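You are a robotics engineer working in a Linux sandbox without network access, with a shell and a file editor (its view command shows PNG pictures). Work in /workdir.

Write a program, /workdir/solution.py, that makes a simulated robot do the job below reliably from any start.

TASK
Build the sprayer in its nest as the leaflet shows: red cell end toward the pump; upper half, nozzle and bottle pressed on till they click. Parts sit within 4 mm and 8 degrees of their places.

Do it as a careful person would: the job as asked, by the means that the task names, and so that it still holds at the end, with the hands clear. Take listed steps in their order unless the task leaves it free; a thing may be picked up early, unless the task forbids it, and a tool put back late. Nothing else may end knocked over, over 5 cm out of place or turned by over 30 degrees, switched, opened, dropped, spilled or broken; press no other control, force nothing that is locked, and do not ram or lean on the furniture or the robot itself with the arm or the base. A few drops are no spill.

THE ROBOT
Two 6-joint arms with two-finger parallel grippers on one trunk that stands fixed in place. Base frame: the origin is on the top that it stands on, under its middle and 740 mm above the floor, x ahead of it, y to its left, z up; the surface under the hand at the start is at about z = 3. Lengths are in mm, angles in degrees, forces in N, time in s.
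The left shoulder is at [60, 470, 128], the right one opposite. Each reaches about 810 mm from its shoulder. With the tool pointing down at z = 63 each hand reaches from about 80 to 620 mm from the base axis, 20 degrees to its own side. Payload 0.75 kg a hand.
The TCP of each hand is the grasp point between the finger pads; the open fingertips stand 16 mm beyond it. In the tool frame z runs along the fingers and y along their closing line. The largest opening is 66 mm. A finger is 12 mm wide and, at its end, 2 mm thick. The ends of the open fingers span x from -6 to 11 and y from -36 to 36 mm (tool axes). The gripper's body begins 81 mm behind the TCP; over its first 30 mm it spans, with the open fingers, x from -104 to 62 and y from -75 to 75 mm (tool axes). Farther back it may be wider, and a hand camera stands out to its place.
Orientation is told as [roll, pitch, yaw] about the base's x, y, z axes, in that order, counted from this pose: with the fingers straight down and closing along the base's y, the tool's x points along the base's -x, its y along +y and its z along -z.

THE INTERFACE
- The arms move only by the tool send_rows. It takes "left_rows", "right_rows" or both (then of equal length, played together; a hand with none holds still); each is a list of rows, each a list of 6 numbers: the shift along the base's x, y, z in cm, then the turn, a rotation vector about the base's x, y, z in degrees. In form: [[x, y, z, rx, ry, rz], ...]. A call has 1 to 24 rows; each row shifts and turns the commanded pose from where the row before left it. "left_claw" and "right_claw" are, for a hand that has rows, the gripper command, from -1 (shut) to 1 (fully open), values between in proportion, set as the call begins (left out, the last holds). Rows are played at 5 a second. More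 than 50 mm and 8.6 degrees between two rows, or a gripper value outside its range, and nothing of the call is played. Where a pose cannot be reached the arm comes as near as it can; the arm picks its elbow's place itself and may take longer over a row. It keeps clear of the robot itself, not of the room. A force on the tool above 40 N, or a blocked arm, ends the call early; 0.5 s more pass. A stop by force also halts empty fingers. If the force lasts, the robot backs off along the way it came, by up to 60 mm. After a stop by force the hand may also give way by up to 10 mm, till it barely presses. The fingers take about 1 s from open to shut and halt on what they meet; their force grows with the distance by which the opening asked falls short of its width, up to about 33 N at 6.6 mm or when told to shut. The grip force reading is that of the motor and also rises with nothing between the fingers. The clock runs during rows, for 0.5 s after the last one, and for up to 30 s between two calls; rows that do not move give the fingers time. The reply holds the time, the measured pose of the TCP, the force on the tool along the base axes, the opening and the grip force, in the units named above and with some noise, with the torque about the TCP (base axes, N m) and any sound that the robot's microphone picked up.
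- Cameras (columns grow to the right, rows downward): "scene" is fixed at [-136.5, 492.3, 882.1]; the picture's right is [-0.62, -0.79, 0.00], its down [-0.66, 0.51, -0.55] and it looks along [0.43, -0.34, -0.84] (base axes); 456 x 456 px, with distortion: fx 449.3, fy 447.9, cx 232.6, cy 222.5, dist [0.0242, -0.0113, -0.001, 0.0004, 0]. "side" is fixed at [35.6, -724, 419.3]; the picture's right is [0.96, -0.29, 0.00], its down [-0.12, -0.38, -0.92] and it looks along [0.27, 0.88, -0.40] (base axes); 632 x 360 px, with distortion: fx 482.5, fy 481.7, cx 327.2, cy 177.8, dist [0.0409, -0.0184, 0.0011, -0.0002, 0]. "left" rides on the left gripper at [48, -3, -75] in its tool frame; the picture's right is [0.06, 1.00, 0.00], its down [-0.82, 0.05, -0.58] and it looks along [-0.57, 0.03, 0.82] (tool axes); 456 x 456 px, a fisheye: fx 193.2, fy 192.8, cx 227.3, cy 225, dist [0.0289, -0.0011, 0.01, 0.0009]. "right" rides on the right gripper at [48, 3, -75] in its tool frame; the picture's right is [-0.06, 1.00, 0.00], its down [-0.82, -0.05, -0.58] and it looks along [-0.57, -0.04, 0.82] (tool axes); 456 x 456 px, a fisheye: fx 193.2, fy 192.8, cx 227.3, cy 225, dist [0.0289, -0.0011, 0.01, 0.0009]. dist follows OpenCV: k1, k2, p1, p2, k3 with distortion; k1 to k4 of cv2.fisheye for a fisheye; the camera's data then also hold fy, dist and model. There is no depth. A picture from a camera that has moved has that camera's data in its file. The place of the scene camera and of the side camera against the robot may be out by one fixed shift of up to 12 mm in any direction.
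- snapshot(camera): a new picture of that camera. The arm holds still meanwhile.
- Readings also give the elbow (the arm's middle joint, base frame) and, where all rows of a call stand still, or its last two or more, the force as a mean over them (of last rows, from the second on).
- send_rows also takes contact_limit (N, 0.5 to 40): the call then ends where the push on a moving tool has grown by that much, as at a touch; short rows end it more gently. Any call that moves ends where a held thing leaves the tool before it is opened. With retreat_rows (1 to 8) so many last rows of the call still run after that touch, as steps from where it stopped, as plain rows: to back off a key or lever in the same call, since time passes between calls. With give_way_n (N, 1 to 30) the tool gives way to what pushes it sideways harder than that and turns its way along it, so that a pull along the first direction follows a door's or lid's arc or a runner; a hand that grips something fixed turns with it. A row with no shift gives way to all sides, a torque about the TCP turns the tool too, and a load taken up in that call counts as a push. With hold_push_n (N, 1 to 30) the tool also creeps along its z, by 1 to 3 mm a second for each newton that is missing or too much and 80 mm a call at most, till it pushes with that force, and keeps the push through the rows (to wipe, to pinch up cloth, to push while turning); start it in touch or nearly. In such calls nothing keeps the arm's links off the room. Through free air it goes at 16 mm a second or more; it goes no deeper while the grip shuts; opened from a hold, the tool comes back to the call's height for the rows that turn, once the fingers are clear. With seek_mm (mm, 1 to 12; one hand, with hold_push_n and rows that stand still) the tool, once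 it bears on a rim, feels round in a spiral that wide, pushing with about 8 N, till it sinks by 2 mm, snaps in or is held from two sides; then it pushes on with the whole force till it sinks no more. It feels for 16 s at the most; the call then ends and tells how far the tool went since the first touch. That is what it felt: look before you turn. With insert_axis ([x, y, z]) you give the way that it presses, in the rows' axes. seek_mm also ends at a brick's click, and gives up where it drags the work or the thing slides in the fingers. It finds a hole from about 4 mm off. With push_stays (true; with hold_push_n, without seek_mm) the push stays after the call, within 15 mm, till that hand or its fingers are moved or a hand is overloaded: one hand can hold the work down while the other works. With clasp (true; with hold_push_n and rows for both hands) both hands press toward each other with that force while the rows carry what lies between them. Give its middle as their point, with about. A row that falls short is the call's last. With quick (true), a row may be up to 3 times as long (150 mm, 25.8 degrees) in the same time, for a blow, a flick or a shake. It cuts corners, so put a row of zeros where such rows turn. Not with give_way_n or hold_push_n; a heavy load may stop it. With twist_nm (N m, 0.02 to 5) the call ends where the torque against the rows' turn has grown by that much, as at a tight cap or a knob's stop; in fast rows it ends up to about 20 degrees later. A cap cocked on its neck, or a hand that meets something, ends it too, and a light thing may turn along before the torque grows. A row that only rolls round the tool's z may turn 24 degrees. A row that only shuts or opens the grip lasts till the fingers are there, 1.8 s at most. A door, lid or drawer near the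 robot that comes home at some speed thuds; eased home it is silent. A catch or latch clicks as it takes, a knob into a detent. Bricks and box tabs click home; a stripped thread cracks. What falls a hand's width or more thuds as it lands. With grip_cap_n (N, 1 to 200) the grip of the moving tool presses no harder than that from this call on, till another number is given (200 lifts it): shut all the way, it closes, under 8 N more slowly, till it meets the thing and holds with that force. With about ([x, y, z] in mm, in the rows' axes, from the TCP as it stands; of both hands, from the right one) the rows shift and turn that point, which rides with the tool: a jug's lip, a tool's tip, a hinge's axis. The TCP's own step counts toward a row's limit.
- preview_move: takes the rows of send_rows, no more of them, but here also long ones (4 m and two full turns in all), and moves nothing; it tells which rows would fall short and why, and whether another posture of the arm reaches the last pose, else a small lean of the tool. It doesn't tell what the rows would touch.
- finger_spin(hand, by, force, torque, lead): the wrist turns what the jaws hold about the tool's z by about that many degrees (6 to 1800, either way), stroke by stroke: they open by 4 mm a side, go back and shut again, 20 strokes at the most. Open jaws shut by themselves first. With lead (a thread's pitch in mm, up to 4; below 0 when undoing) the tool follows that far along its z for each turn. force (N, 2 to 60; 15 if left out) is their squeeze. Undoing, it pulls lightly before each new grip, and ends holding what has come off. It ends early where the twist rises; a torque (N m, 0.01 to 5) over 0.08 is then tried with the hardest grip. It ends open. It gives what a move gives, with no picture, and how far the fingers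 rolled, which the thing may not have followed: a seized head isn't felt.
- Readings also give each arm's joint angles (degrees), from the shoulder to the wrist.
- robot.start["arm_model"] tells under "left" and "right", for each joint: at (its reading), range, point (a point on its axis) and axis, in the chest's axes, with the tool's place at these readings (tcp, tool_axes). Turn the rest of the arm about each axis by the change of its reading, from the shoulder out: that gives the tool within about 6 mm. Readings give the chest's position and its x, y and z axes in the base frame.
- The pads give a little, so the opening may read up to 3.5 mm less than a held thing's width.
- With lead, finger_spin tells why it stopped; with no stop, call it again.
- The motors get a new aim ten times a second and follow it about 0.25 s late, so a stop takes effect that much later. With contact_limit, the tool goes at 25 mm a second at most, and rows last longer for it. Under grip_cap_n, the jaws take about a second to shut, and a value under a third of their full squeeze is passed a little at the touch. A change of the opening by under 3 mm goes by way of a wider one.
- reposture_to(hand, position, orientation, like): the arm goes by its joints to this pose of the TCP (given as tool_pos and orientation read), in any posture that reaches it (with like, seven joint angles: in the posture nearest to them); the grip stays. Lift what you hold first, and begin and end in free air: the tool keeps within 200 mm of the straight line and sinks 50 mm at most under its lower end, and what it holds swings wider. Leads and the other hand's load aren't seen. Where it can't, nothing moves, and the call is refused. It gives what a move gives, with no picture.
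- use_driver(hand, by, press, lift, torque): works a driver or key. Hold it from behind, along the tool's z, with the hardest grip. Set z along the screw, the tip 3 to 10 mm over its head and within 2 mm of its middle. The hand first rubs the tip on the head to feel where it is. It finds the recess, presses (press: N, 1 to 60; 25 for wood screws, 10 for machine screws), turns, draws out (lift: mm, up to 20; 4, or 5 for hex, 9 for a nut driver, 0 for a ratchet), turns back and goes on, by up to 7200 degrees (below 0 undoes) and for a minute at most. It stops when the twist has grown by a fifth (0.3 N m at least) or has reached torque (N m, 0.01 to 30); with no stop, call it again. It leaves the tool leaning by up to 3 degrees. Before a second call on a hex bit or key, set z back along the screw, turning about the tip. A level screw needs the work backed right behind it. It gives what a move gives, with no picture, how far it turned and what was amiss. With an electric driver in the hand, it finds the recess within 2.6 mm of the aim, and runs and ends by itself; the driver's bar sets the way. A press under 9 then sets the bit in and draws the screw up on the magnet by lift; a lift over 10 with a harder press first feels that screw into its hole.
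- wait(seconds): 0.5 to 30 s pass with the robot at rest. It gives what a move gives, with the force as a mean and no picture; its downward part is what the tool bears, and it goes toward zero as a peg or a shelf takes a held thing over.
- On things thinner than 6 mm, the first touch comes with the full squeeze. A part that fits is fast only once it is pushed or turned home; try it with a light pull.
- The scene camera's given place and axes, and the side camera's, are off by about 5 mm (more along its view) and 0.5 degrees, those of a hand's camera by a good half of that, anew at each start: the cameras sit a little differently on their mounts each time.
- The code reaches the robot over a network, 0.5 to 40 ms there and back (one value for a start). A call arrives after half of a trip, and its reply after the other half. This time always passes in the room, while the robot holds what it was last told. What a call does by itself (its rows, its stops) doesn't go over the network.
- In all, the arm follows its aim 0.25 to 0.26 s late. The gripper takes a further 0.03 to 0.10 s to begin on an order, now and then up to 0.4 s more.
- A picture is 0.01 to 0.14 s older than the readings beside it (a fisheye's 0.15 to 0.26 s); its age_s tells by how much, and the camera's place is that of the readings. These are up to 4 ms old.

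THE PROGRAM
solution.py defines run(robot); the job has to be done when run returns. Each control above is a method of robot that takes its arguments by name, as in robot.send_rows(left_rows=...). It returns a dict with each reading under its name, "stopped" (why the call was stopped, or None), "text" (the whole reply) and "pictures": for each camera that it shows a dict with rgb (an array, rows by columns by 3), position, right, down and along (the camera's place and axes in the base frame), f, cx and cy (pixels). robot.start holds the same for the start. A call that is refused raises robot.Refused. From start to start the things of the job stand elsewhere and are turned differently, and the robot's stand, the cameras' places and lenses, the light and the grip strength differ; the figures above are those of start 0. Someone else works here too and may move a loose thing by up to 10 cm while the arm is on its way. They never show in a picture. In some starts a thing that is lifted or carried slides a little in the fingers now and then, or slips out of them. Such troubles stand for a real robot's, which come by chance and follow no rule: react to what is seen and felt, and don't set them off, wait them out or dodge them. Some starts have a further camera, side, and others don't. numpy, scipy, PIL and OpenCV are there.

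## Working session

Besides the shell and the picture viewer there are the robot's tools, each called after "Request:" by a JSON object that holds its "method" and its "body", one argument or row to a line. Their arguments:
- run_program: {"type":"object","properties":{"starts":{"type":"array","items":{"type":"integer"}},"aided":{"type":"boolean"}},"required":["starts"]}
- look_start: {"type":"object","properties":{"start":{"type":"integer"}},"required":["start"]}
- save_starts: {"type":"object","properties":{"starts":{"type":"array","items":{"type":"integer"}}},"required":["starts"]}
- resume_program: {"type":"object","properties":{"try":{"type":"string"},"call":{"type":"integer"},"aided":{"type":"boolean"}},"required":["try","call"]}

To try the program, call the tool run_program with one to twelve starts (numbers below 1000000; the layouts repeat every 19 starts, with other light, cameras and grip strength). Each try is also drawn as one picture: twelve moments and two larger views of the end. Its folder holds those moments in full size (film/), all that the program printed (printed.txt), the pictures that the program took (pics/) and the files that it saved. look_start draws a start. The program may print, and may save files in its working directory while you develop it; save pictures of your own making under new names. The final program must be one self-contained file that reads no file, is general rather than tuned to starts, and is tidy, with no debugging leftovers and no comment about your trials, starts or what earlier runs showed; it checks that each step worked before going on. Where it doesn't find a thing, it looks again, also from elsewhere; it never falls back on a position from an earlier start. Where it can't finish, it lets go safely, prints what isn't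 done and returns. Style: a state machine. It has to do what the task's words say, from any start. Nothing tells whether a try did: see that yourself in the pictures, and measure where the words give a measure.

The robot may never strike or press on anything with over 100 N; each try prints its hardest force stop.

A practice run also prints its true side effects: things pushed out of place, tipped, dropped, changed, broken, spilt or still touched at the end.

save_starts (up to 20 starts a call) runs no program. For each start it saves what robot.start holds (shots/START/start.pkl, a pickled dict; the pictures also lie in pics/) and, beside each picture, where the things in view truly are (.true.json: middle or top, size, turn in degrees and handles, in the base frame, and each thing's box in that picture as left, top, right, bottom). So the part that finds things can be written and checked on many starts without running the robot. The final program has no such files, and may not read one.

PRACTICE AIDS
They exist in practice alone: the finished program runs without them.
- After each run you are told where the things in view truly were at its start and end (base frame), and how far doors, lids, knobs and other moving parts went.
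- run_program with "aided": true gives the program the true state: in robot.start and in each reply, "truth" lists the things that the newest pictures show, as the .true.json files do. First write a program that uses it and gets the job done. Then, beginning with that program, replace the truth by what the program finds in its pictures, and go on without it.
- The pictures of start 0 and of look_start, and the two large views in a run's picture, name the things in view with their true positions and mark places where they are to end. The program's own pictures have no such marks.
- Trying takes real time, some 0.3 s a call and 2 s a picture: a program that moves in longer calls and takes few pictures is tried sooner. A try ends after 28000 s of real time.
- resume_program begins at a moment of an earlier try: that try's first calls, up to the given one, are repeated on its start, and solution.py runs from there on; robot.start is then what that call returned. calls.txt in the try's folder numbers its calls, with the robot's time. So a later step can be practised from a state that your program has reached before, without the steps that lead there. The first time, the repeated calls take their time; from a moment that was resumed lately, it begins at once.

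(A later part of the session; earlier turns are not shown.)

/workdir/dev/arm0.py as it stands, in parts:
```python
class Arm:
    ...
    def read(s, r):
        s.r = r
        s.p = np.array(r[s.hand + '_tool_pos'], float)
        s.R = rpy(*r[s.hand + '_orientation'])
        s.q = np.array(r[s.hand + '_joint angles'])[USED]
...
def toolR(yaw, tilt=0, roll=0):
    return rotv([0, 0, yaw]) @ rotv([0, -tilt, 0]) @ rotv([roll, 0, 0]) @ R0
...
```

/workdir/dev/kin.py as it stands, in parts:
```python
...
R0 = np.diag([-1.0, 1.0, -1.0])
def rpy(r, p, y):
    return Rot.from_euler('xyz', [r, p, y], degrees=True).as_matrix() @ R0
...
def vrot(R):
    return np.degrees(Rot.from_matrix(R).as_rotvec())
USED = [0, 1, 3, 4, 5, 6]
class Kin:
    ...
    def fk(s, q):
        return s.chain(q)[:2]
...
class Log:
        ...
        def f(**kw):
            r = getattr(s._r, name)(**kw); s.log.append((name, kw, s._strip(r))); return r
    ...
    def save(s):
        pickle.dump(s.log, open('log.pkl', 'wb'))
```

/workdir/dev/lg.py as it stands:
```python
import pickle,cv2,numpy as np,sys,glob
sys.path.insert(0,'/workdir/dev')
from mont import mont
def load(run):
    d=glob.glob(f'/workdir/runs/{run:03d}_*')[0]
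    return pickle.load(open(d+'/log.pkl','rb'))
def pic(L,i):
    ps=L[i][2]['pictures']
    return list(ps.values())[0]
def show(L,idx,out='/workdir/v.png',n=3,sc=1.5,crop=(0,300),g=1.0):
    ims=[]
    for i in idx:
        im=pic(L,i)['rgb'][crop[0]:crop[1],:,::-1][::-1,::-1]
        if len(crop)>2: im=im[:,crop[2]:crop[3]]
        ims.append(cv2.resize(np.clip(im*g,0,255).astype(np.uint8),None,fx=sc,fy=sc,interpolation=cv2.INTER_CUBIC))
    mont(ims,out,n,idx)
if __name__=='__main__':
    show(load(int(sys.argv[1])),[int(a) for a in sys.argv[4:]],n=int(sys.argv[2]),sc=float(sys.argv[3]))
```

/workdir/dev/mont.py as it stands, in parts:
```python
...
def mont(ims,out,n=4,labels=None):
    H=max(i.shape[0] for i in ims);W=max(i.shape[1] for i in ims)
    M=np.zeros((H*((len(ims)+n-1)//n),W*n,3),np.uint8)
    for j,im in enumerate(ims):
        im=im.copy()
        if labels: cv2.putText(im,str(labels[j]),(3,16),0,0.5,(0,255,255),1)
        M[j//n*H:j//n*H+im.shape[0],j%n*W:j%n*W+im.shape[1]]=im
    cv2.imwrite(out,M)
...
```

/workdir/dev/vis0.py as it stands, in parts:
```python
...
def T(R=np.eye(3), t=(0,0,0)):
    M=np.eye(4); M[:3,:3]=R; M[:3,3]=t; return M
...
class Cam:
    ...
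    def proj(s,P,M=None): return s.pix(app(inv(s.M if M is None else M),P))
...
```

View /workdir/v.png

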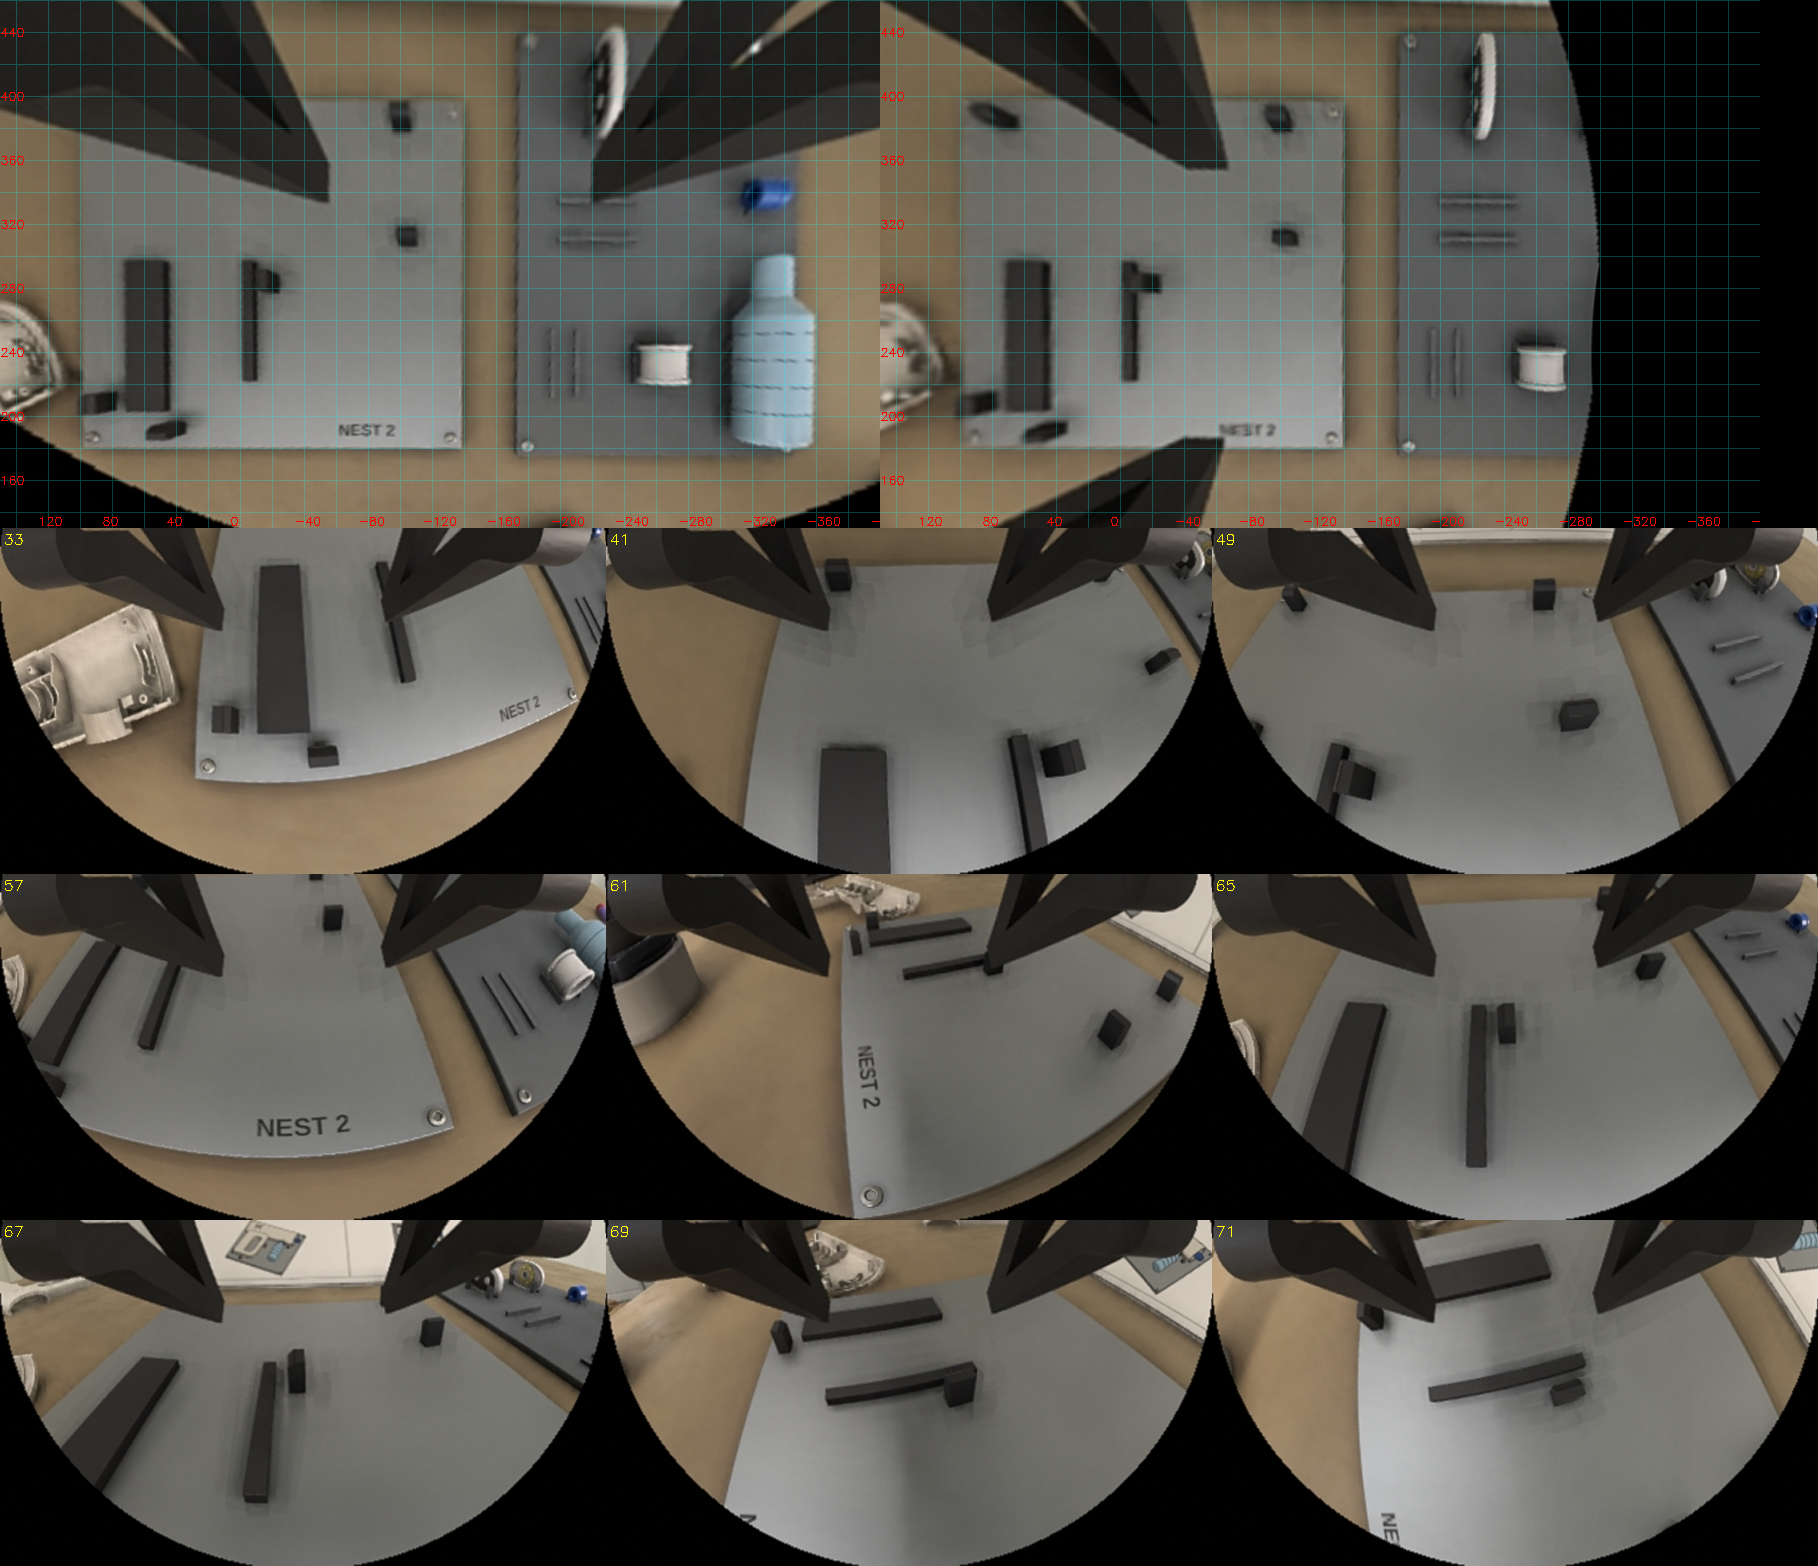

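```bash
cd /workdir; cat > dev/ba.py <<'E'
from vis0 import *
from scipy.optimize import least_squares
import scipy.sparse as sp
def box(x0,x1,y0,y1,z0,z1): return np.array([[x,y,z] for x in (x0,x1) for y in (y0,y1) for z in (z0,z1)],float)
def channel(cam,name):
    if not hasattr(cam,'ch'): cam.ch={}
    if name not in cam.ch:
        im=cv2.GaussianBlur(cam.rgb.astype(np.float32),(0,0),0.5)+8; R,G,B=im[...,0],im[...,1],im[...,2]
        s=lambda a:a/ np.float32(np.median(G[40:170,120:340]))
        cam.ch[name]={'dark':lambda:-s((R+G+B)/3),'white':lambda:s(B),'blue':lambda:2*(B-R)/(B+R),'purple':lambda:2*(R+B-2*G)/(R+B+2*G),'lum':lambda:s(G)}[name]()
    return cam.ch[name]
def hulls(solids,eye):
    out=[]
    for V in solids:
        d=V-eye; g=(d[:,:2]/np.maximum(-d[:,2:],1e-3)).astype(np.float32)
        h=cv2.convexHull(g*1000,returnPoints=False,clockwise=False)[:,0]
        out.append((h,g[h].astype(float)))
    return out
def inside(poly,g,m=0.0):
    e=np.roll(poly,-1,0)-poly; n=np.c_[e[:,1],-e[:,0]]; n/=np.maximum(np.linalg.norm(n,axis=1),1e-12)[:,None]
    return ((g@n.T-(poly*n).sum(1))<m).all(1)
def samples(solids,chs,eye,step=3.0,occ=None):
    H=hulls(solids,eye); off=np.cumsum([0]+[len(V) for V in solids]); A=np.vstack(solids); S=[]
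    for k,(h,g) in enumerate(H):
        if chs[k] is None: continue
        V=solids[k]; a=h; b=np.roll(h,-1); L=np.linalg.norm(V[a]-V[b],axis=1)
        gl=np.linalg.norm(g-np.roll(g,-1,0),axis=1)*np.linalg.norm(V[a]-eye,axis=1); L=np.minimum(L,gl)
        cum=np.r_[0,np.cumsum(L)]; st=min(step,cum[-1]/16); u=np.arange(st/2,cum[-1],st); i=np.searchsorted(cum,u)-1; f=(u-cum[i])/L[i]
        P=V[a[i]]*(1-f[:,None])+V[b[i]]*f[:,None]; d=P-eye; G=d[:,:2]/np.maximum(-d[:,2:],1e-3); ok=np.ones(len(P),bool)
        for j,(h2,g2) in enumerate(H):
            if j!=k and (occ is None or occ(k,j)): ok&=~inside(g2,G,0.006)
        S.append(np.c_[off[k]+a[i],off[k]+b[i],f,np.full(len(f),k)][ok])
    return np.vstack(S)
def pts(A,S):
    a=A[S[:,0].astype(int)]; b=A[S[:,1].astype(int)]; t=b-a
    return a+t*S[:,2:3], t/np.linalg.norm(t,axis=1)[:,None]
def measure(cam,P,Tn,chn,K,mask,thr=0.04):
    u=cam.proj(P); t=cam.proj(P+0.3*Tn)-u; t/=np.maximum(np.linalg.norm(t,axis=1),1e-9)[:,None]; n=np.c_[-t[:,1],t[:,0]]
    s=np.arange(-K-1,K+1.01,0.5); best=np.zeros(len(P)); w=np.zeros(len(P))
    m=(u[:,None]+n[:,None]*s[None,:,None]).astype(np.float32)
    ok=cv2.remap(mask,m,None,cv2.INTER_NEAREST).min(1)>0
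    for name in set(chn):
        i=np.array([c==name for c in chn])&ok
        if not i.any(): continue
        ch=channel(cam,name.strip('+-')); v=sum(cv2.remap(ch,(m[i]+d*t[i][:,None]).astype(np.float32),None,cv2.INTER_LINEAR) for d in (-1,0,1))/3
        g=v[:,:-2]-v[:,2:]
        if name[0]=='+': g=np.abs(g)
        if name[0]=='-': g=-g
        ss=s[1:-1]; pk=(g[:,1:-1]>=g[:,:-2])&(g[:,1:-1]>=g[:,2:])
        sc=np.where(pk,g[:,1:-1],0)*np.exp(-0.5*(ss[1:-1]/(K*0.8))**2); j=sc.argmax(1)+1; r=np.arange(len(j))
        a,b,c=g[r,j-1],g[r,j],g[r,j+1]; best[i]=ss[j]+0.5*np.clip(0.5*(a-c)/np.minimum(a-2*b+c,-1e-9),-.5,.5); w[i]=sc[r,j-1]>thr
    return u+n*best[:,None],n,w>0,best
def dpose(M,d):
    return T(cv2.Rodrigues(np.asarray(d[3:],float)/200)[0]@M[:3,:3],M[:3,3]+d[:3])
def static_mask(cams,grow=7):
    mx=np.percentile([c.rgb[...,1]/np.median(c.rgb[40:170,120:340,1]) for c in cams],70,axis=0)
    m=(mx>0.72).astype(np.uint8); n,l,st,_=cv2.connectedComponentsWithStats(m); m=(l==1+st[1:,4].argmax()).astype(np.uint8)
    return cv2.erode(m,np.ones((grow,grow),np.uint8),borderValue=0)
def bundle(cams,masks,model,th,free,Ks,occ=None,camsig=(8,8),fixcam=False,step=3.0,thsig=3.0,sampler=None,verbose=True):
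    th=dict(th); th0=dict(th)
    for it,K in enumerate(Ks):
        fr=[] if (K>3.5 and not fixcam) else free
        sol,chs=model(th); A=np.vstack(sol); dA=[]
        for k in fr:
            t2=dict(th); t2[k]+=0.05; dA.append(np.vstack(model(t2)[0]))
        n=len(fr); N=n+6*len(cams); H=np.zeros((N,N)); g=np.zeros(N); allr=[]; recs=[]
        for ci,c in enumerate(cams):
            S=(sampler or samples)(sol,chs,c.M[:3,3],step,occ); P,Tn=pts(A,S)
            q,nr,ok,b=measure(c,P,Tn,[chs[int(k)] for k in S[:,3]],K,masks[ci]); S,P,q,nr=S[ok],P[ok],q[ok],nr[ok]
            u=c.proj(P); r=((q-u)*nr).sum(1); J=np.zeros((len(P),n+6))
            for j in range(n): J[:,j]=((c.proj(pts(dA[j],S)[0])-u)*nr).sum(1)/0.05
            for j in range(6): J[:,n+j]=((c.proj(P,dpose(c.M,np.eye(6)[j]*0.05))-u)*nr).sum(1)/0.05
            sg=max(0.35,K/4); w=1/(1+(r/sg)**2)**1.5/sg**2; idx=np.r_[np.arange(n),n+6*ci+np.arange(6)]
            H[np.ix_(idx,idx)]+=J.T@(J*w[:,None]); g[idx]+=J.T@(w*r); allr.append(r); c.rec=(q,r,S[:,3].astype(int)); c.nfit=len(r)
            M0=getattr(c,'prior',c.read); d0=np.r_[M0[:3,3]-c.M[:3,3],np.radians(vrot(M0[:3,:3]@c.M[:3,:3].T))*200]; W=np.repeat(1/np.array(camsig,float)**2,3)
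            if fixcam: W=W*0+1e9; d0*=0
            H[idx[n:],idx[n:]]+=W; g[idx[n:]]+=W*d0
        for j,k in enumerate(fr): H[j,j]+=1/thsig**2; g[j]+=(th0[k]-th[k])/thsig**2
        d=np.linalg.solve(H,g)
        for j,k in enumerate(fr): th[k]+=d[j]
        for ci,c in enumerate(cams): c.M=dpose(c.M,d[n+6*ci:n+6*ci+6])
        r=np.concatenate(allr)
    if verbose: print('n',len(r),'med',np.median(np.abs(r)).round(3),'inl',(np.abs(r)<0.7).mean().round(2))
    return th
def overlay(c,sol,chs,sc=2,occ=None,crop=(0,260,0,456),sampler=None,step=1.5,g=1.0):
    im=cv2.resize(np.clip(c.rgb[:,:,::-1]*g,0,255).astype(np.uint8),None,fx=sc,fy=sc,interpolation=cv2.INTER_CUBIC)
    P=pts(np.vstack(sol),(sampler or samples)(sol,chs,c.M[:3,3],step,occ))[0]
    for x,y in (c.proj(P)+.5)*sc-.5:
        if 0<=x<im.shape[1]-1 and 0<=y<im.shape[0]-1: im[int(round(y)),int(round(x))]=(0,0,255)
    return np.ascontiguousarray(im[int(crop[0]*sc):int(crop[1]*sc),int(crop[2]*sc):int(crop[3]*sc)][::-1,::-1])
E
cat > dev/nest_ba.py <<'E'
from ba import *
L=load(6); idx=list(range(3,73,2)); cams=[Cam(pic(L,i)) for i in idx]
mask=static_mask([Cam(pic(L,i)) for i in list(range(3,73,2))+[148,150,152,155,157,159,161]])
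cv2.imwrite('/workdir/mask.png',mask*255)
th=dict(x0=181,x1=399,y0=-137,y1=100,ax0=204,ax1=296,ay0=44,ay1=71,ah=13,bx0=222,bx1=296,by0=-10,by1=-2,bh=13,
  p0x=380,p0y=68,p1x=380,p1y=-96,p2x=315,p2y=-100,p3x=284,p3y=-14,p4x=211,p4y=76,p5x=198,p5y=48,pw=6,pt=6,ph=25,pc=3,pch=5,
  tx0=176,tx1=440,ty0=-352,ty1=-172)
OUT=[(1,0),(1,0),(-1,0),(0,-1),(0,1),(-1,0)]
def post(x,y,o,t):
    o=np.array([o[0],o[1],0.]); s=np.array([-o[1],o[0],0]); c=np.array([x,y,0.])
    return np.array([c+o*a+s*w+[0,0,z] for a,z in ((0,8),(t['pt'],8),(t['pt'],t['ph']),(t['pc'],t['ph']),(0,t['ph']-t['pch'])) for w in (-t['pw'],t['pw'])])
def model(t):
    sol=[box(t['x0'],t['x1'],t['y0'],t['y1'],0,8),box(t['tx0'],t['tx1'],t['ty0'],t['ty1'],0,6),box(t['ax0'],t['ax1'],t['ay0'],t['ay1'],8,t['ah']),box(t['bx0'],t['bx1'],t['by0'],t['by1'],8,t['bh'])]
    sol+=[post(t[f'p{i}x'],t[f'p{i}y'],OUT[i],t) for i in range(6)]
    return sol,['blue','blue']+['dark']*8
occ=lambda k,j: j>1
if __name__=='__main__':
    masks=[mask]*len(cams)
    th=bundle(cams,masks,model,th,list(th),[8,8,6,6,4,3.4,3.4,3,3,3,3,2.5,2.5,2,2,2,2],occ,camsig=(3,5))
    print({k:round(float(v),2) for k,v in th.items()})
    for i,c in zip(idx,cams): print(i,c.nfit,np.median(np.abs(c.rec[1])).round(2),c.M[:3,3]-c.read[:3,3],vrot(c.M[:3,:3]@c.read[:3,:3].T))
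    sol,chs=model(th)
    mont([overlay(cams[idx.index(i)],sol,chs,2,occ) for i in (13,33,49,69)],'/workdir/v.png',2)
    pickle.dump((th,{i:c.M for i,c in zip(idx,cams)}),open('/workdir/dev/nest6.pkl','wb'))
E
cd dev; time python3 nest_ba.py
```

```text
n 15475 med 0.127 inl 0.92
{'x0': 176.75, 'x1': 396.37, 'y0': -138.28, 'y1': 100.88, 'ax0': 200.81, 'ax1': 294.47, 'ay0': 45.32, 'ay1': 69.09, 'ah': 13.47, 'bx0': 219.76, 'bx1': 294.47, 'by0': -9.64, 'by1': -2.78, 'bh': 13.28, 'p0x': 376.54, 'p0y': 70.3, 'p1x': 376.59, 'p1y': -100.62, 'p2x': 312.7, 'p2y': -104.63, 'p3x': 280.63, 'p3y': -16.08, 'p4x': 206.69, 'p4y': 78.87, 'p5x': 193.59, 'p5y': 44.57, 'pw': 5.85, 'pt': 7.72, 'ph': 25.56, 'pc': 2.8, 'pch': 3.03, 'tx0': 172.15, 'tx1': 440.61, 'ty0': -353.58, 'ty1': -175.09}
3 583 0.13 [-0.22  0.55  1.36] [-0.22  0.27  0.37]
5 626 0.07 [ 1.79 -0.08  1.81] [-0.21  0.62  0.4 ]
7 481 0.12 [1.55 0.09 1.69] [-0.27  0.53  0.41]
9 573 0.14 [0.33 0.34 1.49] [-0.16  0.35  0.34]
11 675 0.13 [1.05 0.48 1.33] [-0.04  0.39  0.4 ]
13 670 0.13 [1.84 1.43 3.27] [-0.34  0.79  0.22]
15 560 0.25 [0.94 2.07 2.61] [-0.25  0.52  0.14]
17 651 0.16 [1.06 0.51 1.93] [-0.03  0.52  0.27]
19 669 0.13 [1.28 1.41 2.77] [-0.17  0.61  0.23]
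21 556 0.14 [0.91 2.02 2.44] [-0.22  0.45  0.19]
23 561 0.12 [ 0.9  -0.3   2.32] [0.33 0.58 0.21]
25 496 0.11 [1.1  0.74 2.13] [0.12 0.59 0.18]
27 747 0.15 [ 1.42 -0.22  1.96] [0.24 0.62 0.26]
29 562 0.13 [ 1.17 -0.07  2.28] [0.35 0.62 0.2 ]
31 424 0.15 [ 2.13 -0.34  2.64] [0.29 0.79 0.29]
33 404 0.13 [1.6  0.39 1.8 ] [-0.29  0.48  0.23]
35 400 0.17 [-1.47  0.91  0.58] [-0.62  0.03 -0.21]
37 286 0.1 [ 2.01 -0.2   1.63] [-0.24  0.36  0.22]
39 280 0.08 [1.93 0.07 1.21] [0.07 0.34 0.35]
41 247 0.14 [ 0.68 -0.13  1.54] [-0.12  0.44  0.15]
43 314 0.14 [0.69 0.04 0.34] [-0.45  0.13 -0.32]
45 287 0.11 [ 1.97 -0.63  1.1 ] [-0.01  0.34  0.32]
47 283 0.08 [ 2.23 -0.53  1.16] [-0.16  0.6   0.46]
49 225 0.14 [1.03 0.79 1.54] [-0.31  0.27 -0.06]
51 315 0.19 [0.91 0.41 0.03] [-0.39 -0.   -0.42]
53 339 0.1 [2.02 0.5  1.1 ] [0.24 0.37 0.4 ]
55 298 0.09 [2.16 0.52 1.82] [-0.1   0.62  0.25]
57 400 0.13 [1.09 1.07 1.12] [-0.32  0.15 -0.01]
59 498 0.24 [-2.75  1.02 -0.36] [-0.51 -0.54 -0.48]
61 412 0.1 [1.08 0.57 0.58] [0.05 0.22 0.23]
63 413 0.09 [1.64 0.5  1.8 ] [-0.07  0.32  0.15]
65 329 0.16 [1.04 0.78 1.07] [-0.35  0.28 -0.03]
67 386 0.16 [0.89 0.53 0.32] [-0.45 -0.09 -0.51]
69 277 0.1 [ 1.98 -0.04  0.89] [-0.02  0.33  0.28]
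71 248 0.08 [1.89 0.48 1.96] [-0.18  0.52  0.24]
real	0m4.809s
user	0m6.846s
sys	0m0.323s
```

View /workdir/v.png

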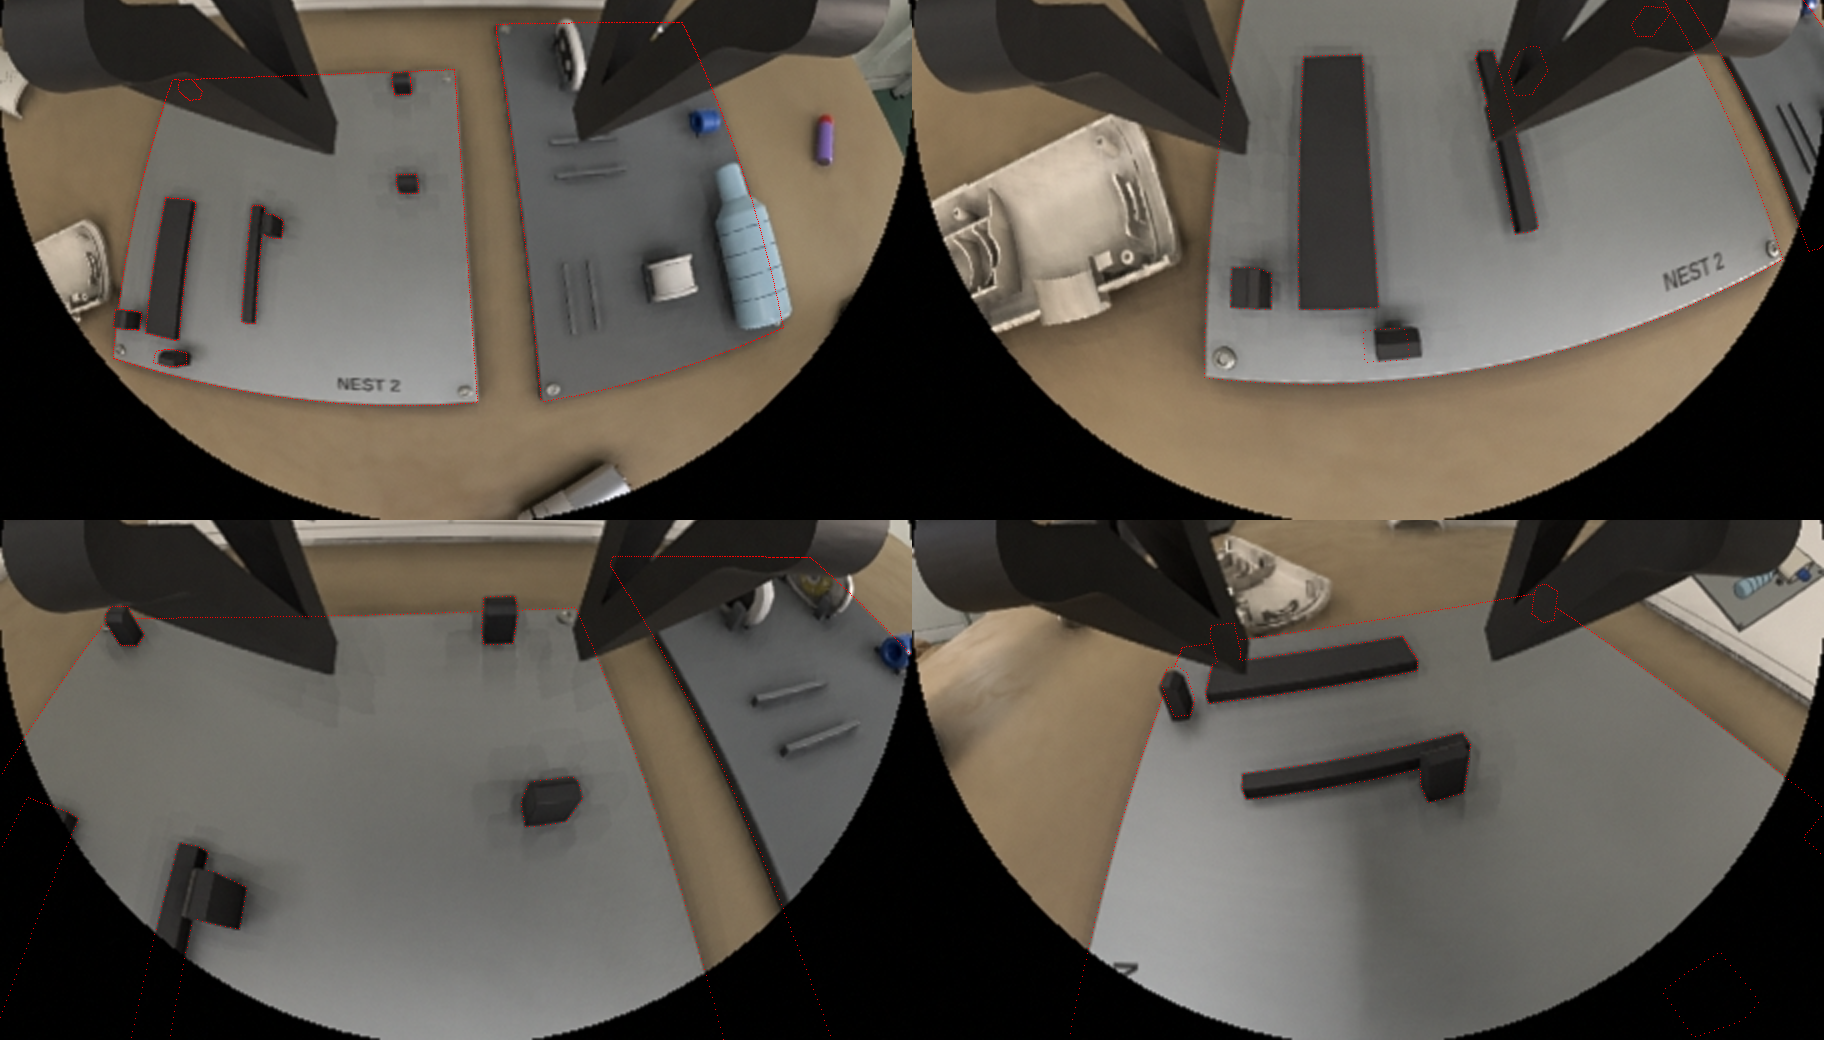

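```bash
cd /workdir/dev; sed -i 's/p5x=198,p5y=48/p5x=194,p5y=41/' nest_ba.py; python3 nest_ba.py | head -2; cat > allnest.py <<'E'
from ba import *
import nest_ba as nb, json
th,_=pickle.load(open('nest6.pkl','rb'))
ims=[]
mask=cv2.erode(nb.mask,np.ones((9,9),np.uint8))
for s in range(19):
    S=pickle.load(open(f'../shots/{s}/start.pkl','rb'))
    tr={t['name']:t for f in glob.glob(f'../shots/{s}/pics/*.true.json') for t in json.load(open(f))['things']}
    off=np.array(tr['muzzle plate']['centre'],float)-[395,-301,23]
    def model(t):
        sol,chs=nb.model(th)
        return [V+off+(0 if i==1 else np.array([t['dx'],t['dy'],0])) for i,V in enumerate(sol)],chs
    best=None
    for dy0 in (0,):
      for sx in (-20,0,20):
        for sy in (-20,0,20):
            c=Cam(S['pictures']['right']); c.M=dpose(c.M,[0,0,0,sy*0.7,sx*0.7,0])
            t=bundle([c],[mask],model,dict(dx=0,dy=dy0),['dx','dy'],[14,12,10,8,6,4,3,3,2,2],nb.occ,camsig=(8,15),verbose=False,step=6)
            sc=(np.abs(c.rec[1])<0.6).sum()
            if best is None or sc>best[0]: best=(sc,t,c)
    sc,t,c=best
    print(s,off,sc,c.nfit,{k:round(float(v),1) for k,v in t.items()},c.M[:3,3]-c.read[:3,3],vrot(c.M[:3,:3]@c.read[:3,:3].T))
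    ims.append(overlay(c,*model(t),1,nb.occ,crop=(0,220,0,456),step=3))
mont(ims,'../v.png',4,list(range(19)))
E
python3 allnest.py
```

```text
n 15607 med 0.126 inl 0.93
{'x0': 176.68, 'x1': 396.29, 'y0': -138.34, 'y1': 100.81, 'ax0': 200.73, 'ax1': 294.39, 'ay0': 45.25, 'ay1': 69.02, 'ah': 13.47, 'bx0': 219.69, 'bx1': 294.39, 'by0': -9.71, 'by1': -2.85, 'bh': 13.29, 'p0x': 376.47, 'p0y': 70.23, 'p1x': 376.5, 'p1y': -100.69, 'p2x': 312.61, 'p2y': -104.7, 'p3x': 280.56, 'p3y': -16.15, 'p4x': 206.61, 'p4y': 78.8, 'p5x': 193.63, 'p5y': 41.07, 'pw': 5.84, 'pt': 7.72, 'ph': 25.58, 'pc': 2.82, 'pch': 3.06, 'tx0': 172.08, 'tx1': 440.53, 'ty0': -353.63, 'ty1': -175.15}
0 [ 0. 50.  0.] 356 362 {'dx': -0.3, 'dy': -1.6} [-1.57 -1.03  2.14] [ 0.83 -0.69  1.31]
1 [0. 0. 0.] 397 398 {'dx': -0.3, 'dy': -1.1} [ 1.17 -0.19  2.38] [0.03 0.64 0.55]
2 [0. 0. 0.] 366 370 {'dx': -0.6, 'dy': -0.9} [-7.35  2.16 -1.51] [ 0.96 -2.44  3.07]
3 [-100.    0.    0.] 153 167 {'dx': -0.2, 'dy': -0.3} [-0.86  7.79 -5.14] [ 1.57 -0.43 -5.53]
4 [-50.   0.   0.] 419 425 {'dx': -0.4, 'dy': -1.6} [ 3.79 -6.89  6.74] [ 0.79  3.41 -0.55]
5 [50. 50.  0.] 373 373 {'dx': -0.1, 'dy': -2.2} [-1.25 -4.2   3.74] [3.01 2.55 3.69]
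6 [0. 0. 0.] 378 394 {'dx': -0.5, 'dy': -1.7} [-4.06 -3.89  6.09] [-0.85  0.54  0.62]
7 [-100.    0.    0.] 224 227 {'dx': -0.1, 'dy': -1.3} [ 2.07  4.94 -0.57] [-1.95 -1.67 -0.15]
8 [0. 0. 0.] 399 407 {'dx': -0.3, 'dy': -2.5} [-4.69 -4.52 -0.13] [1.87 0.42 4.74]
9 [-150.   50.    0.] 254 259 {'dx': -0.4, 'dy': -0.6} [-2.43  9.96 -2.99] [-1.04 -2.37 -3.31]
10 [0. 0. 0.] 389 395 {'dx': -0.2, 'dy': -1.2} [ 1.97 -6.68  1.59] [ 2.    3.02 -1.45]
11 [ 0. 50.  0.] 362 373 {'dx': -0.3, 'dy': -1.8} [ 0.22 -1.25  4.18] [1.81 0.88 1.18]
12 [50.  0.  0.] 354 365 {'dx': -0.2, 'dy': -2.3} [ 1.41  0.24 -6.81] [-2.45 -2.8   0.9 ]
13 [-100.    0.    0.] 287 310 {'dx': 0.1, 'dy': -1.8} [ 7.35  1.84 -8.52] [-2.45 -0.41  1.34]
14 [-50.  50.   0.] 398 401 {'dx': -0.5, 'dy': -2.6} [ 4.06 -2.24  1.2 ] [-0.15  2.09 -0.86]
15 [-50.  50.   0.] 378 384 {'dx': -0.2, 'dy': -1.0} [-3.28 -0.96  8.01] [ 1.58  0.45 -1.99]
16 [-50.  50.   0.] 306 315 {'dx': 0.3, 'dy': -2.2} [ 4.94 -1.42  0.23] [-0.37  1.07 -2.22]
17 [50. 50.  0.] 357 363 {'dx': -0.2, 'dy': -1.7} [ 2.9  -0.11 -4.8 ] [-0.49  0.56 -1.76]
18 [ 50. -50.   0.] 407 407 {'dx': -0.2, 'dy': -1.4} [0.58 1.58 0.9 ] [ 3.96 -0.1  -2.89]
```

View /workdir/v.png

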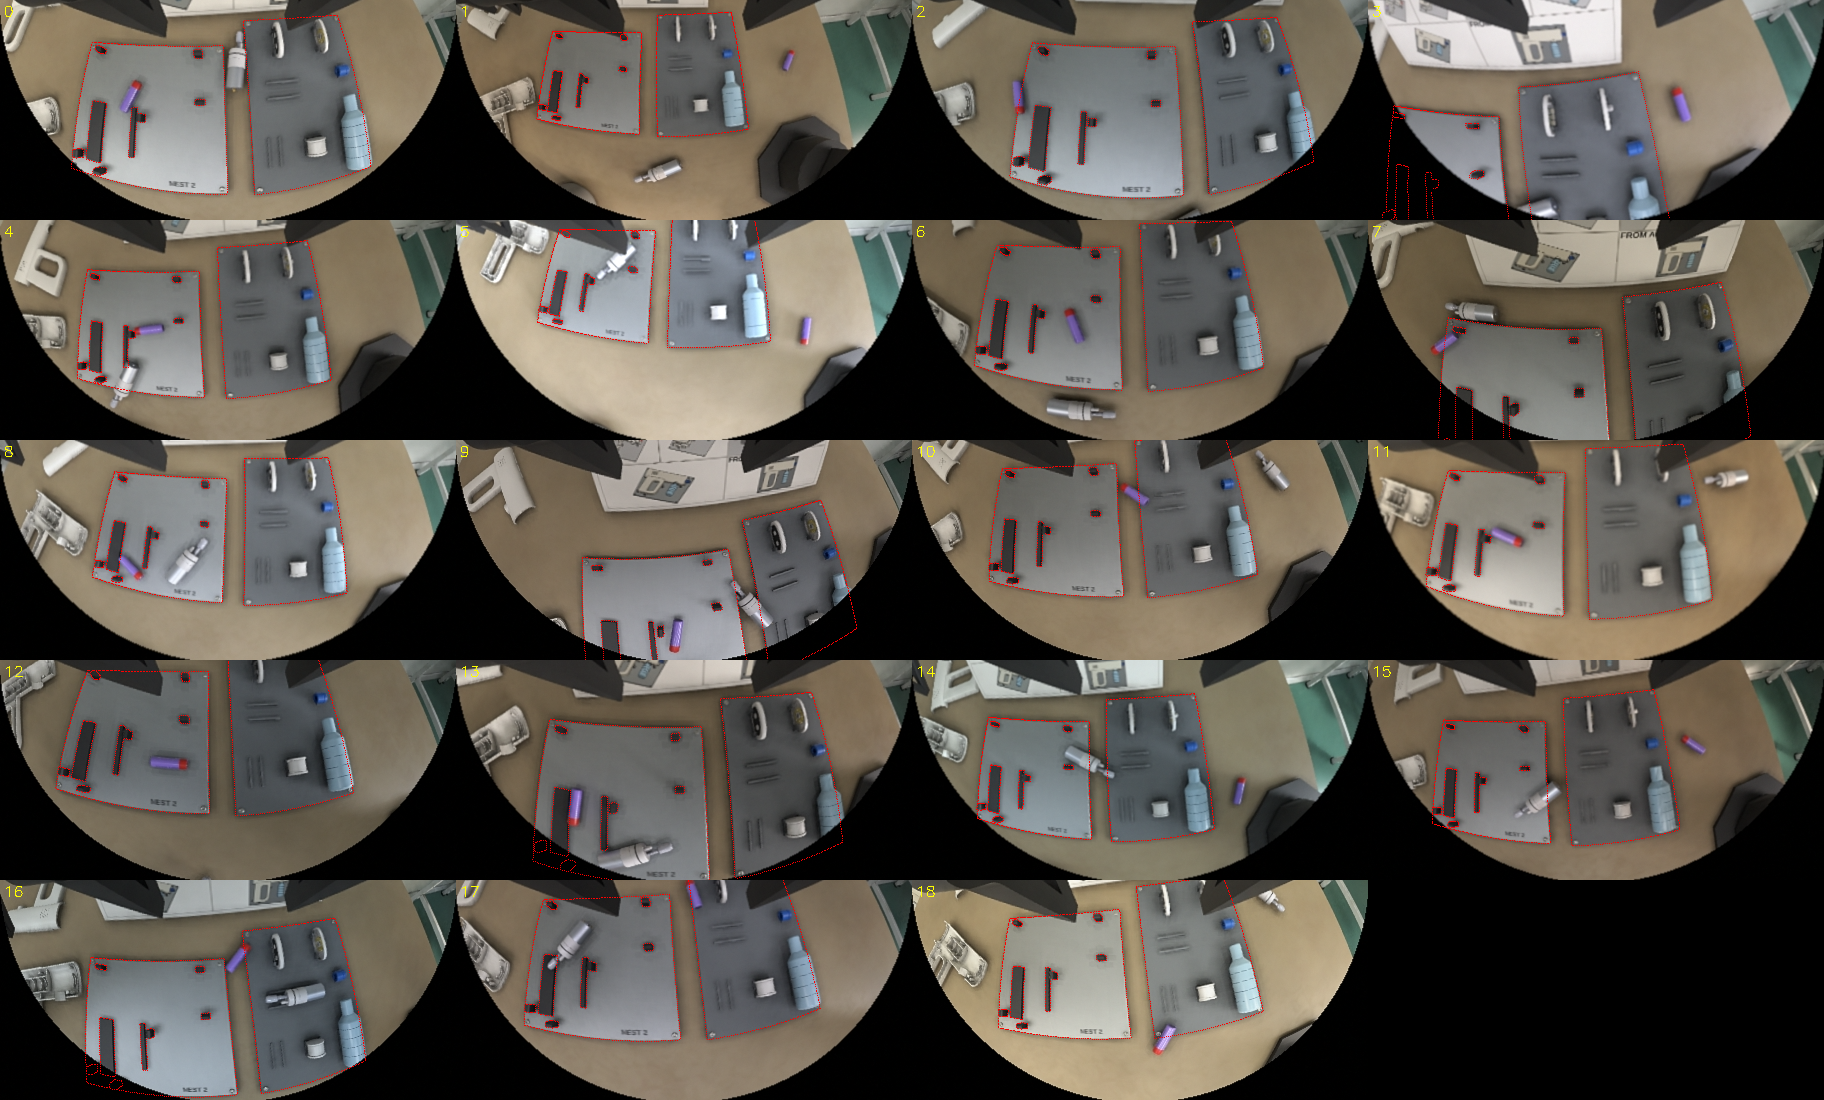

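```bash
cd /workdir; cat > exp1.py <<'E'
def run(robot):
    robot = Log(robot)
    print(str(robot.start['truth'])[:400])
    tr = {t['name']: t for t in (robot.start['truth']['things'] if isinstance(robot.start['truth'], dict) else robot.start['truth'])}
    off = np.array(tr['muzzle plate']['centre'], float) - [395, -301, 23]
    out = []
    K = {h: Kin(robot.start, h) for h in ('left', 'right')}
    qc = {h: K[h].q0.copy() for h in K}
    def go(h, q, still=1, tag='', snap=False):
        n = int(np.ceil(max(1e-3, np.abs(q - qc[h]).sum() / 7.5, np.abs(q - qc[h])[:3].sum() / 4)))
        rows = []
        for i in range(n):
            p0, R0_ = K[h].fk(qc[h] + (q - qc[h]) * i / n); p1, R1 = K[h].fk(qc[h] + (q - qc[h]) * (i + 1) / n)
            rows.append(list((p1 - p0) / 10) + list(vrot(R1 @ R0_.T)))
        rows += [[0.0] * 6] * still
        while rows:
            r = robot.send_rows(**{h + '_rows': rows[:24]}); rows = rows[24:]
            if 'reach' in r['text'] or r['stopped']: print(r['text'][:200])
        qc[h] = q.copy()
        qj = np.array(r[h + '_joint angles'])[USED]
        qm = K[h].ik(np.array(r[h + '_tool_pos']), rpy(*r[h + '_orientation']), qj)
        if snap: robot.snapshot(camera=h)
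        out.append((tag, h, r['clock'], qc[h].copy(), qj, qm, r[h + '_wrist_force'], r[h + '_wrist_torque'], len(robot.log) - 1 if snap else None))
    ik = lambda h, p, R: K[h].ik(np.array(p, float), R, qc[h])
    go('left', ik('left', [280, 330, 200], R0))
    h = 'right'
    home = ik(h, off * [1, 1, 0] + [310, -60, 120], toolR(0, 10))
    go(h, home, 2, 'home', True)
    for j in range(6):
        for d in (3, 0, -3, 0):
            go(h, home + np.eye(6)[j] * d * (1 if j < 3 else 2), 2, f'b{j}', True)
    for j in (0, 1, 2, 4):
        go(h, home - np.eye(6)[j] * 2, 1); go(h, home, 1)
        for d in list(range(1, 11)) + list(range(9, -16, -1)):
            go(h, home + np.eye(6)[j] * d * (0.1 if j < 3 else 0.15), 0, f'f{j}')
    for p, yaw, tilt in (([300, -200, 200], 0, 0), ([300, -200, 200], 60, 0), ([230, -200, 200], 120, 0), ([300, -200, 200], 60, 25), ([300, -200, 200], -60, 0), ([300, -200, 100], 0, 0), ([330, -280, 120], 0, 0), ([250, -280, 120], 0, 0), ([300, -100, 90], 0, 0), ([300, -30, 90], 0, 10), ([300, -30, 90], 70, 25), ([280, 30, 90], 70, 35), ([300, -60, 120], 0, 10)):
        go(h, ik(h, off * [1, 1, 0] + p, toolR(yaw, tilt)), 2, 'wide', True)
    go(h, ik(h, [280, -330, 200], R0))
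    h = 'left'
    for p, yaw, tilt in (([300, 100, 200], 0, 0), ([280, 50, 200], -60, 0), ([230, 30, 150], -120, 0), ([300, 0, 150], -60, 25), ([280, 80, 100], 0, 0), ([280, 40, 90], -60, 0), ([300, 80, 120], 60, 0)):
        go(h, ik(h, off * [1, 1, 0] + p, toolR(yaw, tilt)), 2, 'wide', True)
    for c in (0.5, 0, -0.5, -1):
        robot.send_rows(left_rows=[[0.] * 6] * 4, right_rows=[[0.] * 6] * 4, left_claw=c, right_claw=c); robot.snapshot(camera='left'); robot.snapshot(camera='right')
    pickle.dump((off, out), open('arm.pkl', 'wb')); robot.save()
E
cat dev/kin.py dev/arm0.py exp1.py > solution.py
```

```text
(no output)
```

Request:
{"method": "run_program", "body": {
  "starts": [5,6,13],
  "aided": true
}}

```text
start 5: the program ran to its end; ended at 244 s after 257 calls; force stops 0; side effects: none; picture: runs/007_start5/film.png
truly, at the start (base frame, mm): lower housing half middle [367.0, 294.0, 8.0], turned -101.0 degrees; sprayer pump middle [370.0, -22.0, 20.0], turned 140.0 degrees; purple battery cell middle [227.0, -377.0, 7.0], turned 74.0 degrees; flanged bottle collar middle [280.0, -211.0, 20.0], turned -90.0 degrees; black-keyed switch panel middle [445.0, -174.0, 23.0], turned 0.0 degrees; muzzle plate middle [445.0, -251.0, 23.0], turned 0.0 degrees; upper housing half middle [644.0, 303.0, 10.0], turned 29.0 degrees; spray nozzle middle [384.0, -277.0, 15.0], turned 0.0 degrees; sprayer bottle middle [289.0, -272.0, 24.0], turned -90.0 degrees; sprayer leaflet middle [634.0, -70.0, 133.0], turned -90.0 degrees
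truly, at the end (base frame, mm): lower housing half middle [367.0, 294.0, 8.0], turned -101.0 degrees; sprayer pump middle [370.0, -22.0, 20.0], turned 140.0 degrees; purple battery cell middle [227.0, -377.0, 7.0], turned 74.0 degrees; flanged bottle collar middle [280.0, -211.0, 20.0], turned -90.0 degrees; black-keyed switch panel middle [445.0, -174.0, 23.0], turned 0.0 degrees; muzzle plate middle [445.0, -251.0, 23.0], turned 0.0 degrees; upper housing half middle [644.0, 303.0, 10.0], turned 29.0 degrees; spray nozzle middle [384.0, -277.0, 15.0], turned 0.0 degrees; sprayer bottle middle [289.0, -272.0, 24.0], turned -90.0 degrees; sprayer leaflet middle [634.0, -70.0, 133.0], turned -90.0 degrees
[{'name': 'lower housing half', 'centre': [367.0, 294.0, 8.0], 'size': [200.0, 181.0, 20.0], 'yaw': -101.0, 'tilt': 2, 'foot_top_z': [-6.0, 22.0]}, {'name': 'sprayer pump', 'centre': [370.0, -22.0, 20.0], 'size': [94.0, 24.0, 24.0], 'yaw': 140.0, 'tilt': 0, 'foot_top_z': [8.0, 32.0]}, {'name': 'purple battery cell', 'centre': [227.0, -377.0, 7.0], 'size': [15.0, 50.0, 14.0], 'yaw': 74.0, 'tilt': 0

start 6: the program ran to its end; ended at 234 s after 257 calls; force stops 0; side effects: none; picture: runs/007_start6/film.png
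truly, at the start (base frame, mm): lower housing half middle [172.0, 238.0, 8.0], turned -101.0 degrees; sprayer pump middle [142.0, -83.0, 12.0], turned -90.0 degrees; purple battery cell middle [267.0, -75.0, 15.0], turned -67.0 degrees; flanged bottle collar middle [230.0, -261.0, 20.0], turned -90.0 degrees; black-keyed switch panel middle [395.0, -225.0, 23.0], turned 0.0 degrees; muzzle plate middle [395.0, -301.0, 23.0], turned 0.0 degrees; upper housing half middle [493.0, 312.0, 10.0], turned -157.0 degrees; spray nozzle middle [334.0, -327.0, 15.0], turned 0.0 degrees; sprayer bottle middle [239.0, -322.0, 24.0], turned -90.0 degrees; sprayer leaflet middle [577.0, -99.0, 133.0], turned -91.0 degrees
truly, at the end (base frame, mm): lower housing half middle [172.0, 238.0, 8.0], turned -101.0 degrees; sprayer pump middle [142.0, -83.0, 12.0], turned -90.0 degrees; purple battery cell middle [267.0, -75.0, 15.0], turned -67.0 degrees; flanged bottle collar middle [230.0, -261.0, 20.0], turned -90.0 degrees; black-keyed switch panel middle [395.0, -225.0, 23.0], turned 0.0 degrees; muzzle plate middle [395.0, -301.0, 23.0], turned 0.0 degrees; upper housing half middle [493.0, 312.0, 10.0], turned -157.0 degrees; spray nozzle middle [334.0, -327.0, 15.0], turned 0.0 degrees; sprayer bottle middle [239.0, -322.0, 24.0], turned -90.0 degrees; sprayer leaflet middle [577.0, -99.0, 133.0], turned -91.0 degrees
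[{'name': 'lower housing half', 'centre': [172.0, 238.0, 8.0], 'size': [200.0, 181.0, 20.0], 'yaw': -101.0, 'tilt': 2, 'foot_top_z': [-6.0, 22.0]}, {'name': 'sprayer pump', 'centre': [142.0, -83.0, 12.0], 'size': [94.0, 24.0, 24.0], 'yaw': -90.0, 'tilt': 0, 'foot_top_z': [0.0, 24.0]}, {'name': 'purple battery cell', 'centre': [267.0, -75.0, 15.0], 'size': [15.0, 50.0, 14.0], 'yaw': -67.0, 'tilt':

start 13: the program ran to its end; ended at 240 s after 255 calls; force stops 0; side effects: none; picture: runs/007_start13/film.png
truly, at the start (base frame, mm): lower housing half middle [175.0, 196.0, 8.0], turned -53.0 degrees; sprayer pump middle [119.0, -49.0, 20.0], turned -68.0 degrees; purple battery cell middle [172.0, 33.0, 15.0], turned 86.0 degrees; flanged bottle collar middle [130.0, -261.0, 20.0], turned -90.0 degrees; black-keyed switch panel middle [295.0, -225.0, 23.0], turned 0.0 degrees; muzzle plate middle [295.0, -301.0, 23.0], turned 0.0 degrees; upper housing half middle [437.0, 384.0, 10.0], turned 104.0 degrees; spray nozzle middle [234.0, -327.0, 15.0], turned 0.0 degrees; sprayer bottle middle [139.0, -322.0, 24.0], turned -90.0 degrees; sprayer leaflet middle [454.0, -139.0, 133.0], turned -85.0 degrees
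truly, at the end (base frame, mm): lower housing half middle [175.0, 196.0, 8.0], turned -53.0 degrees; sprayer pump middle [119.0, -49.0, 20.0], turned -68.0 degrees; purple battery cell middle [172.0, 33.0, 15.0], turned 86.0 degrees; flanged bottle collar middle [130.0, -261.0, 20.0], turned -90.0 degrees; black-keyed switch panel middle [295.0, -225.0, 23.0], turned 0.0 degrees; muzzle plate middle [295.0, -301.0, 23.0], turned 0.0 degrees; upper housing half middle [437.0, 384.0, 10.0], turned 104.0 degrees; spray nozzle middle [234.0, -327.0, 15.0], turned 0.0 degrees; sprayer bottle middle [139.0, -322.0, 24.0], turned -90.0 degrees; sprayer leaflet middle [454.0, -139.0, 133.0], turned -85.0 degrees
[{'name': 'lower housing half', 'centre': [175.0, 196.0, 8.0], 'size': [200.0, 181.0, 20.0], 'yaw': -53.0, 'tilt': 2, 'foot_top_z': [-6.0, 22.0]}, {'name': 'sprayer pump', 'centre': [119.0, -49.0, 20.0], 'size': [94.0, 24.0, 24.0], 'yaw': -68.0, 'tilt': 0, 'foot_top_z': [8.0, 32.0]}, {'name': 'purple battery cell', 'centre': [172.0, 33.0, 15.0], 'size': [15.0, 50.0, 14.0], 'yaw': 86.0, 'tilt': 0,
```

```bash
ls /workdir/runs
```

```text
002_start2
003_start6
004_start6
005_start1
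006_start1
007_start13
007_start5
007_start6
```

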